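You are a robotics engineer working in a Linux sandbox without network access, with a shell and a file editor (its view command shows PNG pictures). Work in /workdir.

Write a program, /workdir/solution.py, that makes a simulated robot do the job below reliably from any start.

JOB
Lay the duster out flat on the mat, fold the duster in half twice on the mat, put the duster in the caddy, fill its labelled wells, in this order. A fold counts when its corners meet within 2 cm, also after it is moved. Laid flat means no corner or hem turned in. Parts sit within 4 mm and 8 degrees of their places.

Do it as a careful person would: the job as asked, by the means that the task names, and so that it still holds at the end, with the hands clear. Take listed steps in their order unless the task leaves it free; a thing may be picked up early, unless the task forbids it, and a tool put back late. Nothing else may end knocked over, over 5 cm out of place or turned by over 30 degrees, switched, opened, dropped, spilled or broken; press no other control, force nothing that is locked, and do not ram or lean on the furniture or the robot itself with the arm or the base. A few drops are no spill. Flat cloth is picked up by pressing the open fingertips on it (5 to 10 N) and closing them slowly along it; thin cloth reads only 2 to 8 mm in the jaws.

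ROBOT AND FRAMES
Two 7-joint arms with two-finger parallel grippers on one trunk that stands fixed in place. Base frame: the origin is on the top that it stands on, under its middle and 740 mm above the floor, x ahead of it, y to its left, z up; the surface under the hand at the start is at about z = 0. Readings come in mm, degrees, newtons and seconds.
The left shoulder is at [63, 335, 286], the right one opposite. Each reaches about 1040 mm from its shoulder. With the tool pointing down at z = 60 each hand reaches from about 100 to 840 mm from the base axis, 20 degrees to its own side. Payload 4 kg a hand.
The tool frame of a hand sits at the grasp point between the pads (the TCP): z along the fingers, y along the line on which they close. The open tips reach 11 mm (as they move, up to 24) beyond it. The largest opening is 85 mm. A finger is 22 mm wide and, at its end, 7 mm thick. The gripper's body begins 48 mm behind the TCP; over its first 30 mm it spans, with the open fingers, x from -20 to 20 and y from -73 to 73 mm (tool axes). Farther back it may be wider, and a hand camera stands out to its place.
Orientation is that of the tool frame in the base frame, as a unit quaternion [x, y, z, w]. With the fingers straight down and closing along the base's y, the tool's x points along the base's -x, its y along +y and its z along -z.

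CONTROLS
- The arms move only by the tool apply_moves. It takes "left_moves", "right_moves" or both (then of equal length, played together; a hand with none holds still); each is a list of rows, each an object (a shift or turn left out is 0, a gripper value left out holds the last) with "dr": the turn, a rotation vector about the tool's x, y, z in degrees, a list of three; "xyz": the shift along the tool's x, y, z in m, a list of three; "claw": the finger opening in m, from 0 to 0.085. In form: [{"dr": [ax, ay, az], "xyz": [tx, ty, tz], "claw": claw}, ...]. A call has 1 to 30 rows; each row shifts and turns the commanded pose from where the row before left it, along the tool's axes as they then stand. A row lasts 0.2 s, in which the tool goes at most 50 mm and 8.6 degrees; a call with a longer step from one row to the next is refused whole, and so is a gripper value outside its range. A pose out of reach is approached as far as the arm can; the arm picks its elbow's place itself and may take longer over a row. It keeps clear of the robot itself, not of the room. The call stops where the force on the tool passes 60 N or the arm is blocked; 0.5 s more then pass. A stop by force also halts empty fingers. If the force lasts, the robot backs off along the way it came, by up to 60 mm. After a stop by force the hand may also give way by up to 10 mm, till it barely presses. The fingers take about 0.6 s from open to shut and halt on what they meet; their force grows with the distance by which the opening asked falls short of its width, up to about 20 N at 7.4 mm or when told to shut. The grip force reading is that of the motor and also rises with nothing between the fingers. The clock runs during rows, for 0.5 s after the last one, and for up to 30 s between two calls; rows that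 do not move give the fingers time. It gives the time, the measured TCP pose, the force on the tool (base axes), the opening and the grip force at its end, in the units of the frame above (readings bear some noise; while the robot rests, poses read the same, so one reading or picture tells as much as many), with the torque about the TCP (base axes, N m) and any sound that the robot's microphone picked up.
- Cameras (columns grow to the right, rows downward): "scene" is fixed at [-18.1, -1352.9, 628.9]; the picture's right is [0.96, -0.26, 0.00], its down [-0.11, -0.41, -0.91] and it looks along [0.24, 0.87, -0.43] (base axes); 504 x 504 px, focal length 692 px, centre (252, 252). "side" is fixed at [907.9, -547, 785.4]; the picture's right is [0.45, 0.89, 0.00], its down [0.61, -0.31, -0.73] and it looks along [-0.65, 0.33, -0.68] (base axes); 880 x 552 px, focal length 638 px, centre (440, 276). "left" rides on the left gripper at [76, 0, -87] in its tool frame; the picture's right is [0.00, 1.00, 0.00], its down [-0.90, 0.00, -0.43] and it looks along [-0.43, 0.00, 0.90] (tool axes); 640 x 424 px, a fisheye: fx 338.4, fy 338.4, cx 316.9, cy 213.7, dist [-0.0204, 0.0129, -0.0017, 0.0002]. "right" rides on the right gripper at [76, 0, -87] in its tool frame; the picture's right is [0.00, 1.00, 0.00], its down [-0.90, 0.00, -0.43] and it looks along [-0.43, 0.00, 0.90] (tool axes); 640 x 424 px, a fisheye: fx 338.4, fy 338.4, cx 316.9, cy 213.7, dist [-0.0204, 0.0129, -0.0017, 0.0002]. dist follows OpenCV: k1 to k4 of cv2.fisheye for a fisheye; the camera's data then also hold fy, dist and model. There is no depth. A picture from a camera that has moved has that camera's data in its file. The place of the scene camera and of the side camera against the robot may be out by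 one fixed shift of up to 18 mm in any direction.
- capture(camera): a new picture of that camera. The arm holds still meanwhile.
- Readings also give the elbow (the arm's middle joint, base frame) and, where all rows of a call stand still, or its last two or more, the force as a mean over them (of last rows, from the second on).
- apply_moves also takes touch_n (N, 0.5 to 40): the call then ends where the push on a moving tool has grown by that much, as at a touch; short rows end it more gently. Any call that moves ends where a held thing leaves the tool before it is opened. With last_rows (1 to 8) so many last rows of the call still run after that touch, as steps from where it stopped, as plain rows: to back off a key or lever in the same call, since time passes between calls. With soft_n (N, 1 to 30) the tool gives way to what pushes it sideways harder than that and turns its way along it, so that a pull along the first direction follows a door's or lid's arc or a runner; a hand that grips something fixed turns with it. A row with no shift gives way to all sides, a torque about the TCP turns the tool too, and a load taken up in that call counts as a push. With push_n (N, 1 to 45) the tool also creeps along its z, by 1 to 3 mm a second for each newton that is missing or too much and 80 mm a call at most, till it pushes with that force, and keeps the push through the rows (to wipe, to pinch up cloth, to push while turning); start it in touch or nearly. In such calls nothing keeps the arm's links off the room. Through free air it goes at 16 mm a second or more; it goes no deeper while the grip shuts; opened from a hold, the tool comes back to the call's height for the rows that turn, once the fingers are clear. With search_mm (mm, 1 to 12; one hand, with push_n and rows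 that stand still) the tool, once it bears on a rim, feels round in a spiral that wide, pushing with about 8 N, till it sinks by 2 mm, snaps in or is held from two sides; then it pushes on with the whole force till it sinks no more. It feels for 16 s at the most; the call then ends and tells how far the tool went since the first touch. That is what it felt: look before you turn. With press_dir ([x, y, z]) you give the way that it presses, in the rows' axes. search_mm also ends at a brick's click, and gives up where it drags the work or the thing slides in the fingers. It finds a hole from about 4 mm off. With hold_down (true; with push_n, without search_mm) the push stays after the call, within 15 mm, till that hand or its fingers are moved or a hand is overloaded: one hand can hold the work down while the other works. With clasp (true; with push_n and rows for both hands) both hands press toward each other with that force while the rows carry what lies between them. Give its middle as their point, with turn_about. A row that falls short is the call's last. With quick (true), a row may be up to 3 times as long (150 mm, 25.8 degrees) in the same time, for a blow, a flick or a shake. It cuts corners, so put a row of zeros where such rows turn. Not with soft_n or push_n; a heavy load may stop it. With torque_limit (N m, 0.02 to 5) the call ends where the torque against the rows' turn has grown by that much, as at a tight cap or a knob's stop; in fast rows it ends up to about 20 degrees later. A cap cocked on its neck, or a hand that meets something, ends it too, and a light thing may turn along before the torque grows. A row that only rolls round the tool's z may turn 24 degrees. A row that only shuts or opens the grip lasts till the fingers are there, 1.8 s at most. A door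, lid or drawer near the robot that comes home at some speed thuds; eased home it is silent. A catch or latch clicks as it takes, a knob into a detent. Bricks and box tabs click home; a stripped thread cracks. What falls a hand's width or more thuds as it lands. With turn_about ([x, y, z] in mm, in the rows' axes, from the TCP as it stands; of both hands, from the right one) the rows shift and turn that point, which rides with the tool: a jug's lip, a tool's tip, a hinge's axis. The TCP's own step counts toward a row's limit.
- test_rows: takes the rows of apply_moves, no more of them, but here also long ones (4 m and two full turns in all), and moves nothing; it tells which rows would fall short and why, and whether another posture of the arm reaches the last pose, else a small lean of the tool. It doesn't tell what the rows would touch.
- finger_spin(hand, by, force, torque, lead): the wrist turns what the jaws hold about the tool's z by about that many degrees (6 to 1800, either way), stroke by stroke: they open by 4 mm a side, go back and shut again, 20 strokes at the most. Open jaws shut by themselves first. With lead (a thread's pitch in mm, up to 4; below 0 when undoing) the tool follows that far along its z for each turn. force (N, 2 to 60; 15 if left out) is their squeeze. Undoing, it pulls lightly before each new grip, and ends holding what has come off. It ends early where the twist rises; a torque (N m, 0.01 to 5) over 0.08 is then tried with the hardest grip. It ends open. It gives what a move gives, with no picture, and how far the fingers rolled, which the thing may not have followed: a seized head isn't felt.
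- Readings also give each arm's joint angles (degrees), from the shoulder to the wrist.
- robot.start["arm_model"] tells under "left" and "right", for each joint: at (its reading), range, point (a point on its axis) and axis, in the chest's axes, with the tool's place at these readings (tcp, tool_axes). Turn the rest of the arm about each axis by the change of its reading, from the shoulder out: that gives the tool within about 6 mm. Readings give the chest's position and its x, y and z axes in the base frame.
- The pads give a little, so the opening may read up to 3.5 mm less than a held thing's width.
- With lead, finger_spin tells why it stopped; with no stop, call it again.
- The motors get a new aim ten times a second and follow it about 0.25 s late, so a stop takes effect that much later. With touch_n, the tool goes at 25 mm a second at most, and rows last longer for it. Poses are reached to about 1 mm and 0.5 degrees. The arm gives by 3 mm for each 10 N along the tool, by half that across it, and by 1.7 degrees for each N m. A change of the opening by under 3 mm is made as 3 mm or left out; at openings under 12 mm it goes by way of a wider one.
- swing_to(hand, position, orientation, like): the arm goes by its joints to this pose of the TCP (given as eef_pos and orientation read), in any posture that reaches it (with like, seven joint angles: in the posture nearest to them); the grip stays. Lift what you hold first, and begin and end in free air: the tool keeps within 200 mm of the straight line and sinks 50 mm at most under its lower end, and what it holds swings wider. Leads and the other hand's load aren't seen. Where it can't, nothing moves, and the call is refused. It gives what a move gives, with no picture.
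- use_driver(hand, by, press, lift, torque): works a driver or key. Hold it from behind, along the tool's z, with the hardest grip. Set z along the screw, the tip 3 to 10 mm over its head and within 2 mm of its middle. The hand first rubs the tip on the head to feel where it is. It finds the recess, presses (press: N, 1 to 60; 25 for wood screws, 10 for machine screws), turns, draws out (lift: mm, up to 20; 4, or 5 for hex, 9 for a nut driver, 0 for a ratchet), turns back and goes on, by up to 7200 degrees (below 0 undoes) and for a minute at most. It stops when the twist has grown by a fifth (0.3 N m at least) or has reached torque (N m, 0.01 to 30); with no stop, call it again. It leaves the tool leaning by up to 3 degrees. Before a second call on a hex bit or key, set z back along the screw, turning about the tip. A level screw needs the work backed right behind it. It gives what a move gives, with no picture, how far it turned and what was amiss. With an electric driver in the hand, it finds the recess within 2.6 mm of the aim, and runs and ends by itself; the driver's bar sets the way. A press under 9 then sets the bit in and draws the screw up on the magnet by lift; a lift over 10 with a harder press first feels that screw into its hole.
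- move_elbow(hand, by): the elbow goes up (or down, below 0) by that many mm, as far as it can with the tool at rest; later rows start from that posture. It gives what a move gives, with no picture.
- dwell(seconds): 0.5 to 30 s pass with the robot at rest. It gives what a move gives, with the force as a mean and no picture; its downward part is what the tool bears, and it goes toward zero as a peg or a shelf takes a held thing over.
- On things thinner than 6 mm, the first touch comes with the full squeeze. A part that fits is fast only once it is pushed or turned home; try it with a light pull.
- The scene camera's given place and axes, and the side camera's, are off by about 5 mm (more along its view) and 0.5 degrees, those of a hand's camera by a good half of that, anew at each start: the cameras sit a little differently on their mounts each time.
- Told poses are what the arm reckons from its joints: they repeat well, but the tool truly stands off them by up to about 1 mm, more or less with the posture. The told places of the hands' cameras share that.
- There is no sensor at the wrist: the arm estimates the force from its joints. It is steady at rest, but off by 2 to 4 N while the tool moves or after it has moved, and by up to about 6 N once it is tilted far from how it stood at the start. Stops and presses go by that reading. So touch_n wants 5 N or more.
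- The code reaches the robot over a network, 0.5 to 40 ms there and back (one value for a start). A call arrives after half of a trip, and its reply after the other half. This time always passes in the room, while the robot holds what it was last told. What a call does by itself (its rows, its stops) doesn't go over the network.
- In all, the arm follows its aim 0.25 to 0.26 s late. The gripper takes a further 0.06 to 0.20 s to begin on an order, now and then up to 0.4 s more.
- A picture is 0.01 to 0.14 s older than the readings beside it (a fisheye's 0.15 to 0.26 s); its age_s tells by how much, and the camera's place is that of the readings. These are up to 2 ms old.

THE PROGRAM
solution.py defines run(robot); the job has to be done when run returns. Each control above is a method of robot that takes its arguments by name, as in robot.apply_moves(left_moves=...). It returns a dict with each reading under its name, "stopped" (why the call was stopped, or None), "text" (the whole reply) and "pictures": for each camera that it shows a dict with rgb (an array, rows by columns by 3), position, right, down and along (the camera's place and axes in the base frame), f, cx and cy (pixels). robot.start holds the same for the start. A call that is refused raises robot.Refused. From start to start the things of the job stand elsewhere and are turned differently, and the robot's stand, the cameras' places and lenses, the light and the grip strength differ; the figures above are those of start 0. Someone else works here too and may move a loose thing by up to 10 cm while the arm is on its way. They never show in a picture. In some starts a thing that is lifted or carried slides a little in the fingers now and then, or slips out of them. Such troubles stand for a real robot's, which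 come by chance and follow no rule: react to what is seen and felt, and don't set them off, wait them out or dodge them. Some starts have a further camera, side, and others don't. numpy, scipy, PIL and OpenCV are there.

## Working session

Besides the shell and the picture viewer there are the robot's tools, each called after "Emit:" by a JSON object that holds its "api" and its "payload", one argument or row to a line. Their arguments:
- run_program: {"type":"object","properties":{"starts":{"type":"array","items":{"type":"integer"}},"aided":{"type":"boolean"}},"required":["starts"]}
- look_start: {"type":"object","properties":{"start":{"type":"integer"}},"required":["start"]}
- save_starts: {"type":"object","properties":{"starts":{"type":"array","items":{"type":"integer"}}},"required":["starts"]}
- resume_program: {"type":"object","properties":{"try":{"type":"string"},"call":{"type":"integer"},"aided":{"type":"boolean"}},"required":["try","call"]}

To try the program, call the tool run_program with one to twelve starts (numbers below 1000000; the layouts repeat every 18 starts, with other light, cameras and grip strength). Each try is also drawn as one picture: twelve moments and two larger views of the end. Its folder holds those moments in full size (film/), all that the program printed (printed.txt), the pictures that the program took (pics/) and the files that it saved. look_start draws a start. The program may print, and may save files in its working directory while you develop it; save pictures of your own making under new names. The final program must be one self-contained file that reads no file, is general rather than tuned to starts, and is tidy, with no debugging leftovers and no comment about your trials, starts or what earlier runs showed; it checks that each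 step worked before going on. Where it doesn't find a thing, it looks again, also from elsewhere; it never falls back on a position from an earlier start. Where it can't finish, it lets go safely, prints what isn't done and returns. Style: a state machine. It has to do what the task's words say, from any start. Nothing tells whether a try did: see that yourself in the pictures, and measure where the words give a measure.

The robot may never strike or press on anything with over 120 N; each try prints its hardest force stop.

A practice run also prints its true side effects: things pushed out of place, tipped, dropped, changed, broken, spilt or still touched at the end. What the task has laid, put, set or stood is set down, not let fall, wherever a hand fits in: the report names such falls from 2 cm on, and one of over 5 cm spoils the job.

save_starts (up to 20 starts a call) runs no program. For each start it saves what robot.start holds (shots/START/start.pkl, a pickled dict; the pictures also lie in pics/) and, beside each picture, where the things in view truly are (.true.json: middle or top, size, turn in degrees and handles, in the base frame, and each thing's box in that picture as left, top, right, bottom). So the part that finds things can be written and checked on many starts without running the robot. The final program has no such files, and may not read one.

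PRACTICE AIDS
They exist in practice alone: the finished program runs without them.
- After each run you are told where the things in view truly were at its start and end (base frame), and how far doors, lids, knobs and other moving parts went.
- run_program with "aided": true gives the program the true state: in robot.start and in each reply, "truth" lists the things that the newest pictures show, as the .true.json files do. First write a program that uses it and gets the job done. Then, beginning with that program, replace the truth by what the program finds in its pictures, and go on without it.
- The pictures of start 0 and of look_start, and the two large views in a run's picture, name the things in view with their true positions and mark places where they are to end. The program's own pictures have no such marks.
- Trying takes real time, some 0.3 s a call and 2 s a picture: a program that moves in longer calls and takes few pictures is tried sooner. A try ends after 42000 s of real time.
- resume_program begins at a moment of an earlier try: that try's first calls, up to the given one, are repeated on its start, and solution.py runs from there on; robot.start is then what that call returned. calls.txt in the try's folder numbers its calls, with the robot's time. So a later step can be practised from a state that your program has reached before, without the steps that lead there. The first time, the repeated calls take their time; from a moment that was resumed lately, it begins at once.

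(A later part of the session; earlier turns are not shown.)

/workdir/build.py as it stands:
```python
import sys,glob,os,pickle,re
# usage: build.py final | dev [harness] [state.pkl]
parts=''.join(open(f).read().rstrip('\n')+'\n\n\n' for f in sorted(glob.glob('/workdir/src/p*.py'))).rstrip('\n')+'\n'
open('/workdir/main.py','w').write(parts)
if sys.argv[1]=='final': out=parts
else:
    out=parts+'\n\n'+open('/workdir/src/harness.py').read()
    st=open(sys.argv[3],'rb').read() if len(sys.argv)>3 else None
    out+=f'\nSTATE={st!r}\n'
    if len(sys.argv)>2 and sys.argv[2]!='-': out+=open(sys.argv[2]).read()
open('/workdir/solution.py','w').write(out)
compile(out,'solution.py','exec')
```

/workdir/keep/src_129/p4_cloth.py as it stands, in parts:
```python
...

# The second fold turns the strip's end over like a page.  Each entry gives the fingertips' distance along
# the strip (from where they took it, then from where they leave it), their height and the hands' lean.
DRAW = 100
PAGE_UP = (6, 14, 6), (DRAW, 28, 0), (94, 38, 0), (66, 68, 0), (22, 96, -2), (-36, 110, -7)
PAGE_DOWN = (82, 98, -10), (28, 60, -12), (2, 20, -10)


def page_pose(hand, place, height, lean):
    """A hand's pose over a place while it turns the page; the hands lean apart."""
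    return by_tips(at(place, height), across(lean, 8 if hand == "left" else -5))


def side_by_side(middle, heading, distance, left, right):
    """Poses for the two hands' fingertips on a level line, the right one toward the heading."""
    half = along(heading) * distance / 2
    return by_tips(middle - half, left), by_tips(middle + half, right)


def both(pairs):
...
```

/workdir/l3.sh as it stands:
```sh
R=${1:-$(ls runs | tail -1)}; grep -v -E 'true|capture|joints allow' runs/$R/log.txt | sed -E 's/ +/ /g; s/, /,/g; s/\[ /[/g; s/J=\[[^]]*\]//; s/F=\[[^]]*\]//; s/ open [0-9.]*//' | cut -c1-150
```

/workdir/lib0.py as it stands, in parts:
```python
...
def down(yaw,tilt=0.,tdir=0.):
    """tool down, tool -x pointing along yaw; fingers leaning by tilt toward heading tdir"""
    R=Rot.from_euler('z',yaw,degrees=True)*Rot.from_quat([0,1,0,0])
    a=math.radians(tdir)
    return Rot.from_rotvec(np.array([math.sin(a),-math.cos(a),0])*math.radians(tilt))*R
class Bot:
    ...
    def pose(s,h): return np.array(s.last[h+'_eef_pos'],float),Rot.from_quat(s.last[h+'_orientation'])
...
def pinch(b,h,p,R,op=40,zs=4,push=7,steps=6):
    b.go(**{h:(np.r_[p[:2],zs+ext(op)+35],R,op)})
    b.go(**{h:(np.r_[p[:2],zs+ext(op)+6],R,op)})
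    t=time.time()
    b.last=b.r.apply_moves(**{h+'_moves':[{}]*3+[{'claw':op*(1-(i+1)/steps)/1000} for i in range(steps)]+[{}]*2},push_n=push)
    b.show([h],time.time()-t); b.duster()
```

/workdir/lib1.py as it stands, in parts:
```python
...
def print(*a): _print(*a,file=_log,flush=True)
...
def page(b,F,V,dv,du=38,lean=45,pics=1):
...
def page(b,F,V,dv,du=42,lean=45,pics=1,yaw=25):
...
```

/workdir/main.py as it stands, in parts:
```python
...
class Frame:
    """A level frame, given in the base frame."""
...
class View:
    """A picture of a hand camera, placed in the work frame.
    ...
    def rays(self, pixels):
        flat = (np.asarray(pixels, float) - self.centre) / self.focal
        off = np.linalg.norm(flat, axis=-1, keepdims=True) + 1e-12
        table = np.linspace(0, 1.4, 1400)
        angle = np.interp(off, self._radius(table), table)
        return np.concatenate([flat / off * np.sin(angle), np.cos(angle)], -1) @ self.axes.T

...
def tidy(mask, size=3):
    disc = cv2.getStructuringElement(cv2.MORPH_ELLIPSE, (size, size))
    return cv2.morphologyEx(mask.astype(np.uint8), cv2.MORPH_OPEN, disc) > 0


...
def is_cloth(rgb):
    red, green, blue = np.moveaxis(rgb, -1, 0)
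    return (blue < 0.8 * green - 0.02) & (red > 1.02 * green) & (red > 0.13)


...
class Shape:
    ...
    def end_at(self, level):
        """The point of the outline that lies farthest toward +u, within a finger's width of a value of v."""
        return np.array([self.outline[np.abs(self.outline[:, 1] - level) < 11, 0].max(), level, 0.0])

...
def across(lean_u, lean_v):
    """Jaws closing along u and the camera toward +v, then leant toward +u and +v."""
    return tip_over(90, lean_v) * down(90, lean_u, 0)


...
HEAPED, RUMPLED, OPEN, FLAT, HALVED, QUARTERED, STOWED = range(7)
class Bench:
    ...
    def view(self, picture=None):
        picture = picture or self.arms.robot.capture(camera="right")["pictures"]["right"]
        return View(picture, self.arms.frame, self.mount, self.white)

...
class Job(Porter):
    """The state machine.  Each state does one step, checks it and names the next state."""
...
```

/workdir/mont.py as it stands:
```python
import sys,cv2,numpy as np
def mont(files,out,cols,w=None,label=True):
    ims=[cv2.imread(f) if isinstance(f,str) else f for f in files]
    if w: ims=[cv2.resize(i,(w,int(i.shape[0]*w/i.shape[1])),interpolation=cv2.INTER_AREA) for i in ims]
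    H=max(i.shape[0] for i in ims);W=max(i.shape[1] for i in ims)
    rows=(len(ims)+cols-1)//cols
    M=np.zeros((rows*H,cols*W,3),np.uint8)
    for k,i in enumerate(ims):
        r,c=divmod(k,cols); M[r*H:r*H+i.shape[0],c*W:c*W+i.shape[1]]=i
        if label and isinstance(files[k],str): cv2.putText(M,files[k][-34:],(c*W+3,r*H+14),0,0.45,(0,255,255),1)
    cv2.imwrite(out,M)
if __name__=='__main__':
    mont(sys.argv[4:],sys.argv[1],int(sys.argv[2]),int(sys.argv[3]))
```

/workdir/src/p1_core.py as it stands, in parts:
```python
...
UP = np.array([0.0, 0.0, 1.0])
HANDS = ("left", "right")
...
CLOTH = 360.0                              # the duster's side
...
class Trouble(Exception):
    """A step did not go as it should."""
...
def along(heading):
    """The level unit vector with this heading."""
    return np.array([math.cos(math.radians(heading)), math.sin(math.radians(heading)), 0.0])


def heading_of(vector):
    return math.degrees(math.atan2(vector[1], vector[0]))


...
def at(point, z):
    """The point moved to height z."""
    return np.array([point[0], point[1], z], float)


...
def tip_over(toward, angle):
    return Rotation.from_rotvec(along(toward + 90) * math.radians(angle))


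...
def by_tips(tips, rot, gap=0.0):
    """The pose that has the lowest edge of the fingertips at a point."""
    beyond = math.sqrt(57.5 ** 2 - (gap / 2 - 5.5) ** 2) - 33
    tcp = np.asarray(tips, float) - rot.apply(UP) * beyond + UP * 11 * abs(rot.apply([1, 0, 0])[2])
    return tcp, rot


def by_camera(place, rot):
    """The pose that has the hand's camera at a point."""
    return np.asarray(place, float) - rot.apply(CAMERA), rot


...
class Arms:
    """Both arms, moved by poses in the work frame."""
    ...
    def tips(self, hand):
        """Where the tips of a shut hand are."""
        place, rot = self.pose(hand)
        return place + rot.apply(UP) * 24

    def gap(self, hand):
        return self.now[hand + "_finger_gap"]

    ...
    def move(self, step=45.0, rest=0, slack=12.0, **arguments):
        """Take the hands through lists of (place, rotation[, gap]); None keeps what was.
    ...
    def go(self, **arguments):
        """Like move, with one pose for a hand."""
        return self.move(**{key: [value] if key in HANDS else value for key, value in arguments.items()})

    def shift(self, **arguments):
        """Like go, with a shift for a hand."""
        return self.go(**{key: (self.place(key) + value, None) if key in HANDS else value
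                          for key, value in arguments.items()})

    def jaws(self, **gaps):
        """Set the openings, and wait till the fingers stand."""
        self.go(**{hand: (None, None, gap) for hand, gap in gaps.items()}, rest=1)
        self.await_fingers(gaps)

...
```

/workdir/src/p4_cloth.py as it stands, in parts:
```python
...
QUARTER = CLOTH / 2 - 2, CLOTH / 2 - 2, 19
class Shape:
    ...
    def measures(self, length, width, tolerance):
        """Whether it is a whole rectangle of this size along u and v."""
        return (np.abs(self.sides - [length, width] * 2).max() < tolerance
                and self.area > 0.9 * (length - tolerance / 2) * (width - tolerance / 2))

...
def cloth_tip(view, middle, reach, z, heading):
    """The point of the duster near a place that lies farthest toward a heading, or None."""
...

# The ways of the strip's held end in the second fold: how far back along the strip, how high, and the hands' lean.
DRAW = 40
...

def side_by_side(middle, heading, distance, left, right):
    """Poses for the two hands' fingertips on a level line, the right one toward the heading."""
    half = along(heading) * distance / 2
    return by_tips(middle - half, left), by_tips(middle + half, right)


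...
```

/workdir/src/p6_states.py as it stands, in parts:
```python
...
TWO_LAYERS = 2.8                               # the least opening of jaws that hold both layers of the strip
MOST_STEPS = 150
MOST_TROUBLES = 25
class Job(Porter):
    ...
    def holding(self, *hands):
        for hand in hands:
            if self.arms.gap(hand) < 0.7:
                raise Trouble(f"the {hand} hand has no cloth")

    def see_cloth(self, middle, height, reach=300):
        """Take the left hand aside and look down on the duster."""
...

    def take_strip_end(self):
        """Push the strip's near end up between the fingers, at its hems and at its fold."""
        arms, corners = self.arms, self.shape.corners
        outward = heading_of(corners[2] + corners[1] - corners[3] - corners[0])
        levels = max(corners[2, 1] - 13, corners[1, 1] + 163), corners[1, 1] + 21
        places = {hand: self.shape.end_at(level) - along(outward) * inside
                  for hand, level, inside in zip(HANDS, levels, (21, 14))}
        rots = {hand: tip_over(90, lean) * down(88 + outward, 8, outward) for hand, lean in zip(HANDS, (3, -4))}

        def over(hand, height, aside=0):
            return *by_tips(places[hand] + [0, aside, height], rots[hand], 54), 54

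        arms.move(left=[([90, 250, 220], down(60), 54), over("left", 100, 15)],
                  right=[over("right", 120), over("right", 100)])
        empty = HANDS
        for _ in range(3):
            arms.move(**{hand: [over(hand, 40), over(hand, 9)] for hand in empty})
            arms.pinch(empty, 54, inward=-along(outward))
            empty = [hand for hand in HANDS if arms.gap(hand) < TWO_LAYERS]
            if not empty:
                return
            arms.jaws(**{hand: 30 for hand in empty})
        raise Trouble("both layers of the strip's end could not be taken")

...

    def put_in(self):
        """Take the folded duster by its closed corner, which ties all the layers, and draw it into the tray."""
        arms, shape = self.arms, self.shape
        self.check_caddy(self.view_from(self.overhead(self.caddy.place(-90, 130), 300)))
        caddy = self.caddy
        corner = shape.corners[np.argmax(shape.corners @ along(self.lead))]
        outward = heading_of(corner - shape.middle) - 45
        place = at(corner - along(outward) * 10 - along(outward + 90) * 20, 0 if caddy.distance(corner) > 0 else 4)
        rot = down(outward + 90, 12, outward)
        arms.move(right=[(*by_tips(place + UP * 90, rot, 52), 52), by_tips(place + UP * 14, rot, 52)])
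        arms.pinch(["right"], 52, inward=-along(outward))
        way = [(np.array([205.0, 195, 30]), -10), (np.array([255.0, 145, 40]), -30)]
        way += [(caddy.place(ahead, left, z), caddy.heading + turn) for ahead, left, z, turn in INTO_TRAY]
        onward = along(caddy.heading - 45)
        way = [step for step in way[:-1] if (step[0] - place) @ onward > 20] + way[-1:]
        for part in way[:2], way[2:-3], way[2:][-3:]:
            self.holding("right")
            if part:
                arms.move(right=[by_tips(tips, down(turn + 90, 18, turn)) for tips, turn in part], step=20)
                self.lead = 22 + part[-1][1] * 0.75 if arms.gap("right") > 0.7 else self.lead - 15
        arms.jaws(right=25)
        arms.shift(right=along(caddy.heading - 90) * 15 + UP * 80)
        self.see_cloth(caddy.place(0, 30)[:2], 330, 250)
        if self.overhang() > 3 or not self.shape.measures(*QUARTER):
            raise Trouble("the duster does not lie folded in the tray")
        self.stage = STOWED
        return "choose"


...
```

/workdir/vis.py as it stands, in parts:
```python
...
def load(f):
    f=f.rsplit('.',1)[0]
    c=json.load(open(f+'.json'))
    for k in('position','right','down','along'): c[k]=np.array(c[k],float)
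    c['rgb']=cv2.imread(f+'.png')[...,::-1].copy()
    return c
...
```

```bash
cd /workdir; cp -r src keep/src_136; cat > x19.py <<'E'
STOP='put_in'
def scoop(point,lean,gap):
    rot=across(lean,0); tcp=by_tips(point,rot,gap)[0]
    low=rot.apply([0,1,0]); low*=-np.sign(low[2])
    return tcp-low*(gap/2+7),rot,gap
def fold_twice(self):
    arms,corners=self.arms,self.shape.corners
    cap=lambda *cs:[arms.robot.capture(camera=c) for c in cs]
    outward=heading_of(corners[2]+corners[1]-corners[3]-corners[0])
    place=self.shape.end_at(corners[2,1]-13)-along(outward)*21
    rot=tip_over(90,3)*down(88+outward,8,outward)
    over=lambda h,a=0:(*by_tips(place+[0,a,h],rot,54),54)
    edge=self.shape.end_at(corners[1,1]+40)[0]; hem=corners[1,1]
    arms.move(left=[([90,250,220],down(60),54),over(100,15)],right=[([330,70,200],across(25,0),44),scoop([edge+45,hem+60,25],52,44)])
    arms.move(left=[over(40),over(9)])
    arms.pinch(['left'],54,inward=-along(outward))
    g=at(arms.tips('left'),0)
    arms.move(left=[by_tips(g+[12,3,25],across(0,8)),by_tips(g+[18,10,75],across(-5,15))],step=15,rest=2)
    cap('right','side')
    arms.move(right=[scoop([edge+15,hem+105,3],52,44),scoop([edge-24,hem+105,3],52,44)],step=12,rest=1)
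    cap('right')
    arms.move(right=[scoop([edge-24,hem+60,3],52,44)],step=8,rest=1)
    arms.move(right=[scoop([edge-24,hem+32,3],52,44)],left=[by_tips(g+[18,10,40],across(-5,15))],step=8,rest=1)
    cap('right','scene')
    arms.jaws(right=0)
    cap('right')
    return 'put_in'
Job.fold_twice=fold_twice
E
cat > r3.sh <<'E'
# r3.sh extra RUN CALL
python build.py dev $1 $(ls runs/$2/state_$(printf %03d $3)_*.pkl | tail -1)
E
sh r3.sh x19.py 099_start9 107
```

```text
(no output)
```

Emit:
{"api": "resume_program", "payload": {
  "try": "099_start9",
  "call": 107,
  "aided": true
}}

```text
refused: try: one of 125_start9, 126_start1, 127_start9, 128_start1, 129_start9, 130_start1, 131_start9, 132_start9, 133_start9, 134_start9, 135_start9, 136_start9
```

```bash
cd /workdir; R=$(ls runs | tail -1); sh l3.sh $R | cut -c1-120; python mont.py a.png 3 560 runs/$R/pics/*.png
```

```text
== fold_twice after call 107 rt=1 cpu=0
#108 t=225.5 ap l [253.6 231.9 122. ]  gap=54.4  
#108 t=225.5 ap r [255.1 68.8 119.3]  gap=54.4  
 own [[-101,45,5],[260,45,2],[268,53,1],[-93,53,3]] D 369/369 top 18.0
#109 t=227.4 ap l [252.6 214.3 27.9]  gap=54.4  
#109 t=227.4 ap r [254.8 69.4 31.3]  gap=54.4  
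 own [[-101,45,5],[260,45,2],[268,53,1],[-93,53,3]] D 369/369 top 17.0
#110 t=230.7 ap l [232. 213.2 26.6]  gap=6.4  
#110 t=230.7 ap r [233.8 69.4 27.3]  gap=8.0  
 own [[-101,45,5],[235,47,6],[235,54,2],[-93,52,3]] D 336/336 top 20.0
#111 t=235.2 ap l [158.9 214.2 171.7]  gap=6.0  
#111 t=235.2 ap r [145.8 67.7 174.9]  gap=7.2  
 own [[-70,53,5],[148,46,152],[148,53,147],[-62,60,3]] D 218/263 top 166.0
 cloth_tip [-67.6 53.7 5. ]
 cloth_tip [-54.3 228.3 10. ]
 tails {'left': np.float64(19.785507885985794),'right': np.float64(21.901494815200863)}
#114 t=241.9 ap l [80.5 222.5 265.7]  gap=4.0  
#114 t=241.9 ap r [79.5 76. 264.1]  gap=4.4  
 own [[213,54,4],[81,54,241],[78,62,237],[232,81,3]] D 155/283 top 260.0
#115 t=243.4 ap l [41.6 222.2 225.3]  gap=4.0  
#115 t=243.4 ap r [40.8 76. 224.4]  gap=4.4  
 own [[211,54,4],[41,54,202],[39,62,197],[226,78,3]] D 188/273 top 219.0
 cloth_tip [210.8 54.3 5. ]
 cloth_tip [191.9 236.6 10. ]
#118 t=247.8 ap l [174.9 216.3 41.6]  gap=4.0  
#118 t=247.8 ap r [187.9 70.1 41.4]  gap=4.4  
 own [[219,57,4],[188,48,19],[187,55,14],[231,81,3]] D 54/57 top 46.0
#119 t=249.1 ap l [175.1 216.4 42. ]  gap=36.0  
#119 t=249.1 ap r [187.9 70.1 41.4]  gap=36.4  
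 own [[219,57,3],[204,49,22],[202,56,9],[231,81,3]] D 42/46 top 45.0
#120 t=250.9 ap l [200.3 217.7 37.4]  gap=36.0  
#120 t=250.9 ap r [215.3 74.9 37.9]  gap=36.4  
 own [[231,56,3],[221,49,13],[213,54,6],[245,79,1]] D 40/41 top 44.0
#121 t=252.1 ap l [200. 248.4 127.9]  gap=36.0  
#121 t=252.1 ap r [215.7 75. 108.5]  gap=36.4  
 own [[231,56,3],[218,49,12],[213,54,7],[244,78,1]] D 39/41 top 43.0
#122 t=255.2 ap l [-71.6 270. 299.7]  gap=85.2  
#122 t=255.2 ap r [104.2 80.9 197.6]  gap=85.2  
#124 t=257.4 sw r [104.3 80.8 197.2]  gap=85.2  
 cloth [[58,42],[223,42],[211,240],[57,223]] sides [164.4 198.9 155.2 180.7] area 0.251 blunt [23.3 26.9 22.6 19.8]
!! TROUBLE the second fold is not even
== recover after call 124 rt=122 cpu=1
#125 t=258.4 ap l [-71.2 269.9 299.7]  gap=85.2  
#125 t=258.4 ap r [104.3 80.8 197.4]  gap=85.2  
#126 t=259.1 ap l [-71.1 270. 299.7]  gap=85.2  
#126 t=259.1 ap r [104.3 80.8 197.3]  gap=85.2  
== end rt=123[ WARN:0@0.008] global loadsave.cpp:275 findDecoder imread_('runs/136_start9/pics/*.png'): can't open/read file: check file path/integrity
Traceback (most recent call last):
  File "/workdir/mont.py", line 13, in <module>
    mont(sys.argv[4:],sys.argv[1],int(sys.argv[2]),int(sys.argv[3]))
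    ~~~~^^^^^^^^^^^^^^^^^^^^^^^^^^^^^^^^^^^^^^^^^^^^^^^^^^^^^^^^^^^^
  File "/workdir/mont.py", line 4, in mont
    if w: ims=[cv2.resize(i,(w,int(i.shape[0]*w/i.shape[1])),interpolation=cv2.INTER_AREA) for i in ims]
                                   ^^^^^^^
AttributeError: 'NoneType' object has no attribute 'shape'
```

View /workdir/a.png

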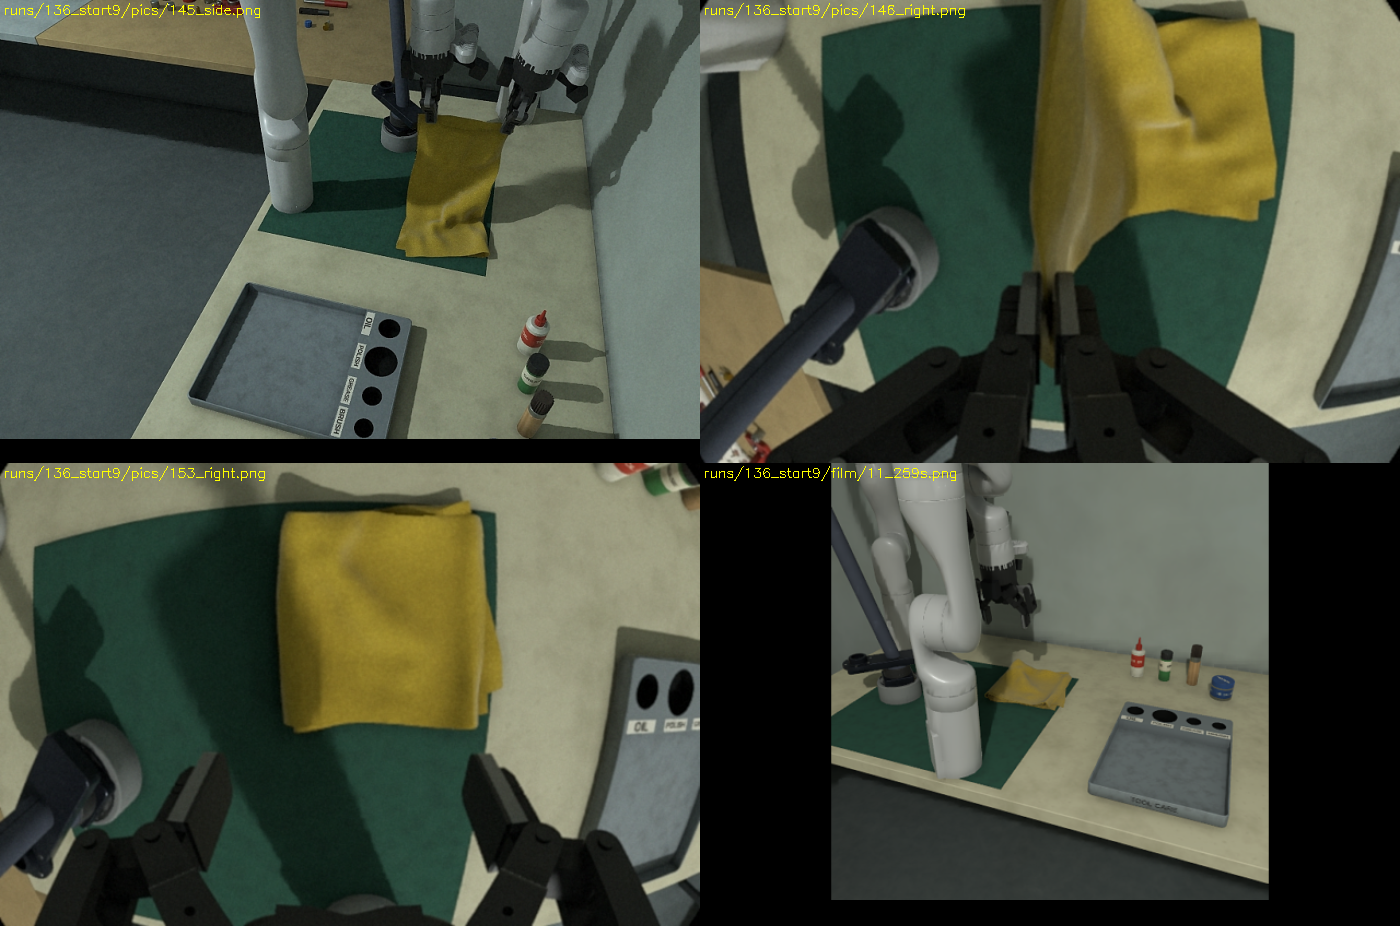

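Emit:
{"api": "resume_program", "payload": {
  "try": "136_start9",
  "call": 107,
  "aided": true
}}

```text
start 9: the program ran to its end; ended at 244 s after 16 calls; force stops 0; side effects: none; picture: runs/137_start9/film.png
truly, at the start (base frame, mm): duster middle [409.0, -511.0, 17.0], its own corners [[263.0, -524.0, 12.0], [407.0, -664.0, 5.0], [523.0, -552.0, 5.0], [393.0, -367.0, 5.0]], 35% lying open; mat top [110.0, -103.0, 2.0], turned 45.0 degrees; caddy top [407.0, -510.0, 4.0], turned 45.0 degrees; caddy middle [434.0, -483.0, 13.0], turned -45.0 degrees; tool oil dropper middle [206.0, -420.0, 54.0], turned -105.0 degrees; polish tin middle [362.0, -257.0, 23.0], turned 96.0 degrees; grease stick middle [258.0, -356.0, 40.0], turned -135.0 degrees; round brush middle [316.0, -374.0, 53.0], turned -57.0 degrees; short thirty-two socket middle [524.0, -744.0, 19.0], turned 151.0 degrees; deep twenty-four socket middle [584.0, -682.0, 33.0], turned -57.0 degrees; spark plug socket middle [641.0, -624.0, 32.0], turned -66.0 degrees; tall socket extension middle [638.0, -740.0, 63.0], turned -75.0 degrees; deep eighteen socket middle [576.0, -797.0, 33.0], turned 165.0 degrees; deep twenty-seven socket middle [698.0, -679.0, 33.0], turned -60.0 degrees; drive adaptor middle [705.0, -565.0, 20.0], turned -58.0 degrees; short twenty-four socket middle [756.0, -619.0, 19.0], turned 175.0 degrees
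truly, at the end (base frame, mm): duster middle [290.0, -76.0, 4.0], its own corners [[91.0, -21.0, 5.0], [365.0, -254.0, 4.0], [377.0, -253.0, 1.0], [102.0, -20.0, 3.0]], 52% lying open; mat top [110.0, -103.0, 2.0], turned 45.0 degrees; caddy top [407.0, -510.0, 4.0], turned 44.0 degrees; caddy middle [434.0, -483.0, 13.0], turned -46.0 degrees; tool oil dropper middle [596.0, -142.0, 54.0], turned -149.0 degrees; polish tin middle [716.0, -329.0, 23.0], turned 96.0 degrees; grease stick middle [647.0, -195.0, 40.0], turned 135.0 degrees; round brush middle [698.0, -245.0, 53.0], turned -57.0 degrees
The job is done.
```

```bash
cd /workdir; R=$(ls runs | tail -1); case $R in 137*) sh l3.sh $R | cut -c1-120; python mont.py a.png 3 560 runs/$R/pics/*.png;; esac
```

```text
== fold_twice after call 107 rt=314 cpu=1
#108 t=225.8 ap l [254. 232.1 121.7]  gap=54.4  
#108 t=225.8 ap r [309.8 109.5 60.3]  gap=44.4  
 own [[-101,45,5],[260,45,2],[268,53,1],[-93,53,3]] D 369/369 top 18.0
#109 t=227.7 ap l [252.8 213.2 28.2]  gap=54.4  
 own [[-101,45,5],[260,45,2],[268,53,1],[-93,53,3]] D 369/369 top 17.0
#110 t=231.5 ap l [230.8 213.1 26.8]  gap=4.4  
 own [[-101,45,5],[260,54,3],[267,62,1],[-93,53,3]] D 369/369 top 20.0
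#111 t=233.6 ap l [239.4 228. 95.4]  gap=4.0  
 own [[-71,45,5],[282,107,1],[288,115,1],[-64,53,3]] D 366/366 top 93.0
#114 t=236.2 ap r [242. 153.9 39.6]  gap=44.4  
 own [[-71,45,5],[253,137,1],[255,146,1],[-64,53,3]] D 341/341 top 92.0
#116 t=238.2 ap r [242. 109.9 39.3]  gap=44.4  
 own [[-71,45,5],[251,105,1],[258,115,1],[-64,53,3]] D 337/337 top 92.0
#117 t=239.7 ap l [244.2 228.3 65.7]  gap=4.0  
#117 t=239.7 ap r [242.5 81. 39.8]  gap=44.4  
 own [[-71,45,5],[249,78,2],[260,88,1],[-64,53,3]] D 334/334 top 63.0
#120 t=241.1 ap r [242.5 81. 39.7]  gap=0.0  
 own [[-71,45,5],[283,92,4],[289,103,1],[-64,53,3]] D 365/365 top 63.0
== put_in after call 121 rt=371 cpu=1
#122 t=242.3 ap l [244.1 228.4 65.9]  gap=26.0  
#122 t=242.3 ap r [242.5 81. 39.6]  gap=22.0  
 own [[-71,45,5],[287,74,4],[295,83,1],[-64,53,3]] D 368/368 top 17.0
#123 t=244.0 ap l [243. 228.5 185.1]  gap=26.0  
#123 t=244.0 ap r [241.9 80.5 186. ]  gap=22.0  
== end rt=375
```

View /workdir/a.png

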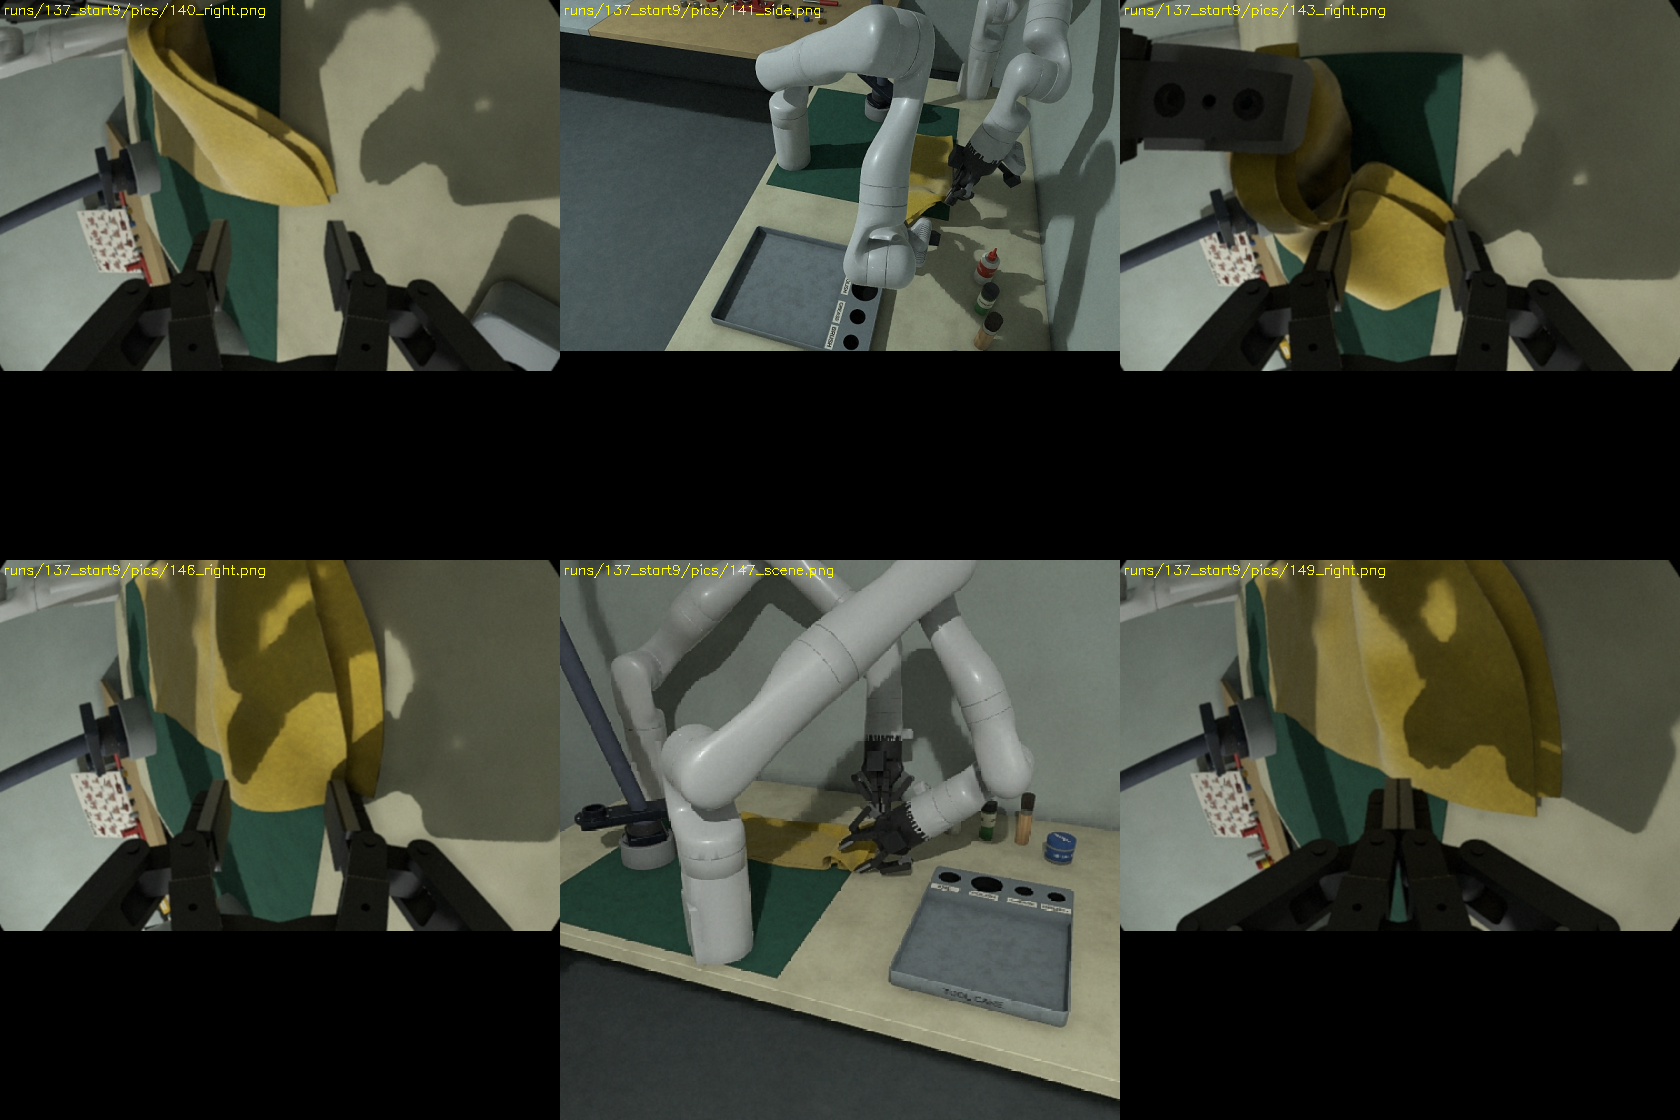

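```bash
cd /workdir; sed -n '/^class View/,/^def is_/p' src/p2_view.py | head -90; python - <<'E'
s=open('x19.py').read()
a=s.index("    arms.move(left=[by_tips(g+[12,3,25]"); b=s.index("    return 'put_in'")
s=s[:a]+'''    arms.move(left=[by_tips(g+[12,3,25],across(0,8))],step=15)
    V=[by_camera([400,175,100],across(58,0)),by_camera([335,110,190],down(150,28,-15))]
    for d in ((18,10,50),(18,10,75),(30,35,75),(30,35,100)):
        arms.move(left=[by_tips(g+d,across(-25,10))],step=15,rest=2)
        for v in V:
            arms.go(right=(*v,85),rest=1); cap('right')
        V.reverse()
'''+s[b:]
open('x20.py','w').write(s)
E
sh r3.sh x20.py 099_start9 107
```

```text
class View:
    """A picture of a hand camera, placed in the work frame.

    mount is how the camera truly sits: a shift (mm) and a turn (degrees) in its own axes.
    white is the colour of the lit table, by which the colours are divided.
    """

    def __init__(self, picture, frame, mount=np.zeros(6), white=np.ones(3)):
        self.picture = picture
        told = Rotation.from_matrix(np.array([picture["right"], picture["down"], picture["along"]]).T)
        self.place = frame.from_base(picture["position"] + told.apply(mount[:3]))
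        self.axes = (frame.turn.inv() * told * Rotation.from_rotvec(mount[3:], degrees=True)).as_matrix()
        self.focal = np.array([picture["f"], picture.get("fy", picture["f"])])
        self.centre = np.array([picture["cx"], picture["cy"]])
        self.white = np.asarray(white, np.float32)

    def rgb(self):
        return cv2.GaussianBlur(np.asarray(self.picture["rgb"], np.float32), (0, 0), 0.7) / self.white

    def _radius(self, angle):
        """How far from the centre, in focal lengths, a ray at this angle to the axis lands."""
        if self.picture.get("model") != "fisheye":
            return np.tan(np.minimum(angle, 1.4))
        return angle * np.polyval([*self.picture["dist"][::-1], 1.0], angle ** 2)

    def pixels(self, points):
        local = (np.asarray(points, float) - self.place) @ self.axes
        off = np.hypot(local[..., 0], local[..., 1]) + 1e-9
        scale = self._radius(np.arctan2(off, local[..., 2])) / off
        return self.centre + self.focal * local[..., :2] * scale[..., None]

    def rays(self, pixels):
        flat = (np.asarray(pixels, float) - self.centre) / self.focal
        off = np.linalg.norm(flat, axis=-1, keepdims=True) + 1e-12
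        table = np.linspace(0, 1.4, 1400)
        angle = np.interp(off, self._radius(table), table)
        return np.concatenate([flat / off * np.sin(angle), np.cos(angle)], -1) @ self.axes.T

    def hits(self, pixels, z):
        """Where the rays through pixels meet the level z."""
        rays = self.rays(pixels)
        return self.place + rays * ((z - self.place[2]) / np.minimum(rays[..., 2:], -1e-3))

    def sample(self, layer, points, outside):
        """What a layer of the picture holds where the points of a grid are seen."""
        pixels = self.pixels(points).astype(np.float32)
        return cv2.remap(layer, pixels, None, cv2.INTER_LINEAR, borderValue=(outside,) * 3)

    def colours(self, points):
        return self.sample(self.rgb, points, math.nan)

    def paints(self):
        """For each paint of the items, where the picture shows it."""
        red, green, blue = np.moveaxis(self.rgb, -1, 0)
        masks = {"red": (red > 1.7 * green) & (red > 1.5 * blue) & (red > 0.22),
                 "blue": (blue > 1.5 * green) & (blue > 1.9 * red) & (blue > 0.22),
                 "green": (green > 1.3 * red + 0.02) & (green > 1.2 * blue),
                 "wood": (red > 1.12 * green) & (red < 1.65 * green) & (blue > 0.55 * green)
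                 & (blue < 0.92 * green) & (red > 0.27),
                 "dark": (self.rgb.max(-1) < 0.37) & (green < 1.3 * red + 0.02)}
        return {paint: cv2.GaussianBlur(mask.astype(np.float32), (0, 0), 1.0) for paint, mask in masks.items()}

    def edges(self):
        """How clear an edge, from 0 to 1, runs across the picture at each pixel, and up and down it.

        A change of hue counts for more than one of brightness, which may be a shadow's.
        """
        tones = np.log(self.rgb + 0.1)
        tones = 1.8 * (tones - 0.67 * tones.mean(-1, keepdims=True))
        slopes = (ndimage.gaussian_filter(tones, (1, 1, 0), order=order) for order in ((1, 0, 0), (0, 1, 0)))
        return [np.tanh(np.linalg.norm(slope, axis=-1) / 0.16) for slope in slopes]

    def aim(self, z=0.0):
        return self.hits(self.centre, z)


class Plan:
    """A square of a view redrawn as seen from straight above: rows along u, columns along v."""

    def __init__(self, view, middle, reach, z, pitch=1.0):
        self.pitch, self.z = pitch, z
        self.corner = np.array(middle[:2], float) - reach
        cells = np.arange(int(2 * reach / pitch))
        self.points = self.place(np.stack(np.meshgrid(cells, cells, indexing="ij"), -1))
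        self.rgb = view.colours(self.points)
        self.seen = ~np.isnan(self.rgb[..., 0])
        self.rgb[~self.seen] = 0
```

Emit:
{"api": "resume_program", "payload": {
  "try": "136_start9",
  "call": 107,
  "aided": true
}}

```text
start 9: the program ran to its end; ended at 255 s after 26 calls; force stops 0; side effects: none; picture: runs/138_start9/film.png
truly, at the start (base frame, mm): duster middle [409.0, -511.0, 17.0], its own corners [[263.0, -524.0, 12.0], [407.0, -664.0, 5.0], [523.0, -552.0, 5.0], [393.0, -367.0, 5.0]], 35% lying open; mat top [110.0, -103.0, 2.0], turned 45.0 degrees; caddy top [407.0, -510.0, 4.0], turned 45.0 degrees; caddy middle [434.0, -483.0, 13.0], turned -45.0 degrees; tool oil dropper middle [206.0, -420.0, 54.0], turned -105.0 degrees; polish tin middle [362.0, -257.0, 23.0], turned 96.0 degrees; grease stick middle [258.0, -356.0, 40.0], turned -135.0 degrees; round brush middle [316.0, -374.0, 53.0], turned -57.0 degrees; short thirty-two socket middle [524.0, -744.0, 19.0], turned 151.0 degrees; deep twenty-four socket middle [584.0, -682.0, 33.0], turned -57.0 degrees; spark plug socket middle [641.0, -624.0, 32.0], turned -66.0 degrees; tall socket extension middle [638.0, -740.0, 63.0], turned -75.0 degrees; deep eighteen socket middle [576.0, -797.0, 33.0], turned 165.0 degrees; deep twenty-seven socket middle [698.0, -679.0, 33.0], turned -60.0 degrees; drive adaptor middle [705.0, -565.0, 20.0], turned -58.0 degrees; short twenty-four socket middle [756.0, -619.0, 19.0], turned 175.0 degrees
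truly, at the end (base frame, mm): duster middle [334.0, -80.0, 6.0], its own corners [[130.0, -44.0, 5.0], [439.0, -229.0, 3.0], [450.0, -222.0, 1.0], [141.0, -42.0, 3.0]], 49% lying open; mat top [110.0, -103.0, 2.0], turned 45.0 degrees; caddy top [422.0, -529.0, 4.0], turned 42.0 degrees; caddy middle [451.0, -502.0, 13.0], turned -48.0 degrees; tool oil dropper middle [596.0, -142.0, 54.0], turned -149.0 degrees; polish tin middle [716.0, -329.0, 23.0], turned 96.0 degrees; grease stick middle [647.0, -195.0, 40.0], turned 135.0 degrees; round brush middle [698.0, -245.0, 53.0], turned -57.0 degrees
The job is done.
```

```bash
cd /workdir; R=$(ls runs | tail -1); sh l3.sh $R | grep -v ' ap r' | cut -c1-120; python mont.py a.png 4 420 runs/$R/pics/*.png
```

```text
== fold_twice after call 107 rt=1 cpu=0
#108 t=225.8 ap l [254. 232.1 121.7]  gap=54.4  
 own [[-101,45,5],[260,45,2],[268,53,1],[-93,53,3]] D 369/369 top 18.0
#109 t=227.1 ap l [252.9 213.8 29.4]  gap=54.4  
 own [[-101,45,5],[260,45,2],[268,53,1],[-93,53,3]] D 369/369 top 17.0
#110 t=230.4 ap l [233.6 214. 26.9]  gap=7.2  
 own [[-101,45,5],[260,52,4],[267,59,1],[-93,53,3]] D 369/369 top 21.0
#111 t=232.1 ap l [235.4 218.4 42.3]  gap=6.0  
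 own [[-100,44,5],[262,59,3],[269,64,1],[-92,52,3]] D 370/370 top 37.0
#112 t=233.8 ap l [238.2 225.9 73.7]  gap=6.0  
 own [[-77,47,5],[283,83,3],[289,88,1],[-69,55,3]] D 369/369 top 69.0
 own [[-77,47,5],[283,83,3],[290,88,1],[-69,55,3]] D 369/369 top 69.0
 own [[-77,47,5],[283,83,3],[289,88,1],[-69,55,3]] D 369/369 top 69.0
#117 t=239.2 ap l [238.4 227.1 98.3]  gap=6.0  
 own [[-65,49,5],[291,107,3],[297,110,1],[-58,58,3]] D 367/367 top 94.0
#122 t=244.0 ap l [250.5 251.8 98.7]  gap=6.0  
 own [[-40,52,5],[310,136,3],[316,141,1],[-33,61,3]] D 366/367 top 95.0
#127 t=248.9 ap l [250.9 251.9 123.5]  gap=6.0  
 own [[-28,56,5],[305,171,3],[310,175,1],[-21,65,3]] D 358/358 top 119.0
== put_in after call 131 rt=131 cpu=1
#132 t=253.7 ap l [250.9 251.9 123.5]  gap=28.0  
 own [[-28,56,5],[322,144,3],[325,156,1],[-21,65,3]] D 366/366 top 33.0
#133 t=255.2 ap l [250.5 250.9 185.2]  gap=28.0  
== end rt=137
```

View /workdir/a.png

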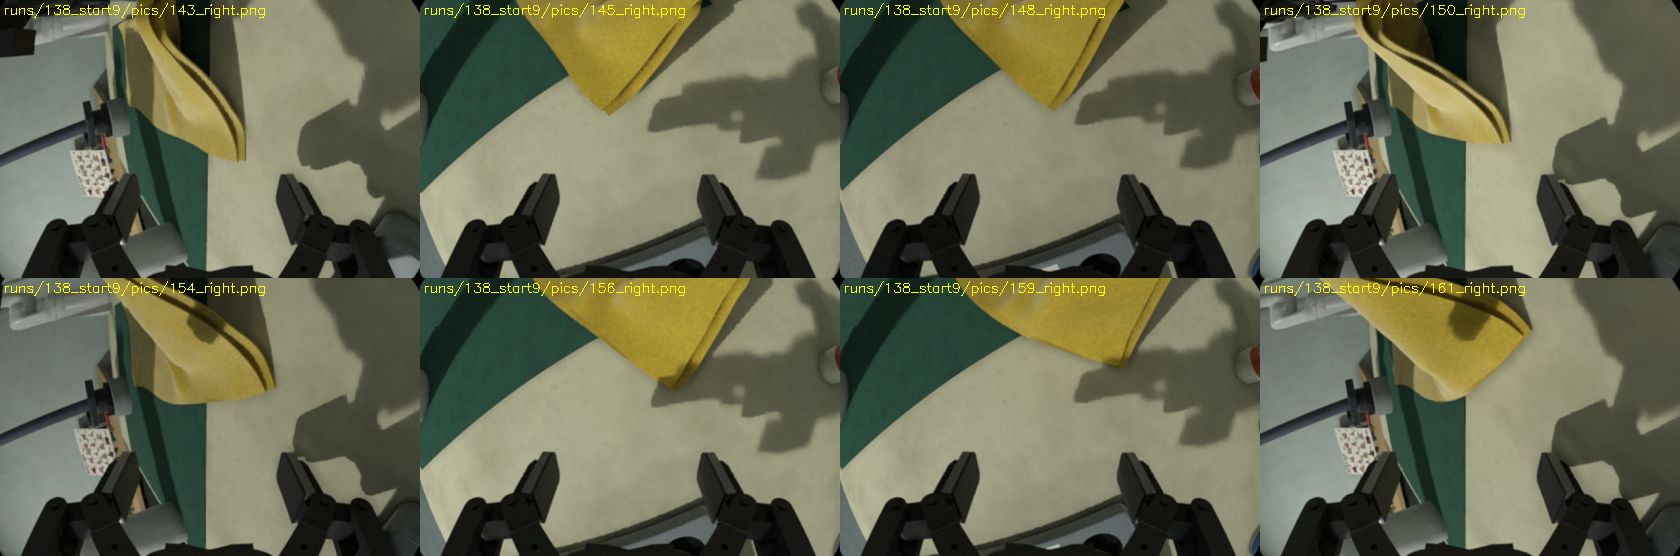

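```bash
cd /workdir; cat > tri.py <<'E'
import json,sys,pickle,glob
from PIL import Image
exec(open('main.py').read())
np.set_printoptions(precision=0,suppress=True,linewidth=200)
st=pickle.load(open(sorted(glob.glob('runs/099_start9/state_107_*'))[-1],'rb'))[2]
F=Frame(); F.__dict__=st[1]
def V(f):
    p=json.load(open(f+'.json')); p={k:(np.array(v) if isinstance(v,list) else v) for k,v in p.items()}; p['rgb']=np.array(Image.open(f+'.png').convert('RGB'))
    return View(p,F,st[0]['mount'],st[0]['white'])
def edge(v):
    m=tidy(is_cloth(v.rgb),3); rows=np.flatnonzero(m.any(1)); return np.array([[np.flatnonzero(m[r]).max()+.5,r] for r in rows])[::-1]
for a,b in ((143,145),(150,148),(154,156),(161,159)):
    A,B=(V(f'runs/138_start9/pics/{n}_right') for n in (a,b))
    ra,rb=A.rays(edge(A)),B.rays(edge(B)); out=[]
    for r in rb[2::22]:
        n=np.cross(r,ra); d=np.abs((n@(A.place-B.place))/np.linalg.norm(n,axis=1)); i=d.argmin()
        t=np.linalg.lstsq(np.array([r,-ra[i]]).T,A.place-B.place,rcond=None)[0]; out.append(B.place+r*t[0])
    print(np.round(out).astype(int).tolist())
E
python tri.py; sed -n '/^def hand_points/,/^def item_points/p' src/p3_items.py; sed -n '/^def room/,/^$/p' src/p3_items.py
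```

```text
[[290, 90, 0], [287, 110, 1], [284, 127, 6], [280, 141, 15], [277, 153, 26], [274, 164, 35], [271, 174, 46], [263, 191, 44]]
[[297, 113, 1], [293, 130, 5], [288, 143, 16], [284, 153, 28], [280, 161, 40], [275, 170, 49], [266, 183, 48], [258, 196, 50]]
[[319, 138, 22], [312, 158, 5], [307, 170, 15], [301, 179, 27], [297, 187, 37], [293, 194, 49], [287, 203, 57], [282, 214, 64]]
[[312, 176, 1], [304, 187, 9], [298, 195, 22], [294, 200, 40], [289, 208, 51], [283, 218, 58], [278, 226, 68]]
def hand_points(gap):
    """Points on the outside of a hand, in its tool frame."""
    wrist = [at(along(angle) * 44, z) for angle in range(0, 360, 20) for z in range(-330, -90, 15)]
    fingers = [box_points([0, side * (gap / 2 + 5), -8], [11, 5, 31]) for side in (-1, 1)]
    return np.vstack([*fingers, wrist, box_points([0, 0, -42], [15, 40 + gap / 3, 10]),
                      box_points([0, 0, -76], [20, 64 + gap / 9, 26]), box_points([81, 0, -97], [25, 21, 20]),
                      box_points([58, 0, -128], [22, 8, 22]), box_points([56, 0, -195], [18, 47, 20])])


def item_points(item, foot, axis):
def room(points, posts, caddy, heap):
    """The least distance of points from upright posts (foot, radius, height), the caddy and the wall.
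```

```bash
cd /workdir; python - <<'E'
p='src/p4_cloth.py'; s=open(p).read()
a=s.index("# The ways of the strip's held end"); b=s.index("def side_by_side")
s=s[:a]+'''# The second fold turns the strip's end over like a page.  Each entry gives the fingertips' distance along
# the strip from the fold, their height, and how the hand leans toward +u and +v.
PAGE = {
    "left": [(155, 30, 0, 8), (115, 72, -8, 10), (66, 104, -8, 14), (6, 120, -5, 14),
             (-62, 98, -8, 10), (-120, 55, -10, 6), (-156, 17, -10, 4)],
    "right": [(150, 22, 50, 0), (110, 70, 42, 0), (60, 105, 18, -5), (0, 120, -15, -5),
              (-65, 98, -38, -3), (-117, 55, -45, 0), (-151, 15, -45, 0)],
}
FROM_HEMS = {"left": 163.0, "right": 35.0}


def page_poses(corner, heading, first, last):
    """Both hands' poses on a part of the way over, given the hems' corner that lies still and the strip's heading."""
    return {hand: [by_tips(at(corner + along(heading) * (CLOTH / 2 + ahead) + along(heading + 90) * FROM_HEMS[hand], z),
                           across(*leans)) for ahead, z, *leans in PAGE[hand][first:last]] for hand in HANDS}


'''+s[b:]
open(p,'w').write(s)
p='src/p6_states.py'; s=open(p).read()
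a=s.index("    def take_strip_end"); b=s.index("    def put_in")
s=s[:a]+'''    def lift_spine(self):
        """Pinch the strip's near end at its fold with the left hand, and raise it."""
        arms, corners = self.arms, self.shape.corners
        outward = heading_of(corners[2] + corners[1] - corners[3] - corners[0])
        place = self.shape.end_at(corners[2, 1] - 13) - along(outward) * 21
        rot = tip_over(90, 3) * down(88 + outward, 8, outward)
        arms.move(left=[([90, 250, 220], down(60), 54), by_tips(place + UP * 100, rot, 54)],
                  right=[([300, 50, 180], down(120, 15, -15)), by_camera(at(place + [75, -100, 0], 200), down(150, 28, -15))])
        for _ in range(3):
            arms.move(left=[by_tips(place + UP * height, rot, 54) for height in (40, 9)])
            arms.pinch(["left"], 54, inward=-along(outward))
            if arms.gap("left") > TWO_LAYERS:
                grip = at(arms.tips("left"), 0)
                arms.move(left=[by_tips(grip + [8, 2, 25], across(0, 8)), by_tips(grip + [-5, 5, 92], across(-25, 10))],
                          step=15, rest=2)
                return
            arms.jaws(left=54)
        raise Trouble("the strip's end could not be pinched")

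    def take_hems(self):
        """Take the corner that hangs from the left hand by its faces, so that it gets no crease."""
        arms = self.arms
        lookout, rot = arms.pose("right"), down(145, 55, -5)
        for deeper in (0, 4, 8):
            self.holding("left")
            tip = cloth_tip(self.view(), arms.tips("left") + [50, -85, 0], 70, 2, -10)
            if tip is not None:
                place = by_tips(at(tip + [-34 - deeper, 21, 0], 12), rot)[0]
                arms.move(right=[(place - rot.apply(UP) * 55, rot, 34), (place, rot)], step=15)
                arms.jaws(right=0)
                if arms.gap("right") > TWO_FACES:
                    return
                arms.move(right=[(None, None, 34), (place - rot.apply(UP) * 55, rot), (*lookout, 85)], rest=2)
        arms.go(left=by_tips(at(arms.tips("left") + [15, 0, 0], 14), across(0, 8)), step=15)
        raise Trouble("the strip's hanging corner was not caught")

    def fold_twice(self):
        """Hold the strip's near end by both corners, draw it clear of the trunk and turn it over onto the far end."""
        arms = self.arms
        self.lift_spine()
        self.take_hems()
        corner, heading = np.array([0.0, 55.0, 0.0]), 0.0
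        arms.move(**page_poses(corner - along(0) * 35, heading, 0, 1), step=15)
        for first, last in ((0, 1), (1, 4), (4, 6)):
            arms.move(**page_poses(corner, heading, first, last), step=20, rest=1)
            self.holding(*HANDS)
            if first:
                seen = cloth_tip(self.view(), corner, 45, 5, -135)
                corner = corner if seen is None else at(seen, 0)
        arms.move(**page_poses(corner, heading, 6, 7), step=20)
        arms.jaws(left=44, right=20)
        arms.shift(left=[-45, 0, -2], right=[-45, 0, 18], step=10)
        arms.shift(left=[0, 30, 90], right=[0, -20, 50])
        self.lead = 45.0
        self.see_cloth([105, 135], 300)
        if not self.shape.measures(*QUARTER):
            raise Trouble("the second fold is not even")
        self.stage = QUARTERED
        return "choose"

'''+s[b:]
s=s.replace("MOST_STEPS = 150","TWO_FACES = 2.1                                # the same, where they hold them flat\nMOST_STEPS = 150")
open(p,'w').write(s)
E
cat > x21.py <<'E'
STOP='put_in'
_j=Arms.jaws
def _jj(self,**g):
    if g.get('right')==0: self.robot.capture(camera='right')
    _j(self,**g)
    if g.get('right')==0: self.robot.capture(camera='right')
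Arms.jaws=_jj
E
sh r3.sh x21.py 099_start9 107
```

```text
(no output)
```

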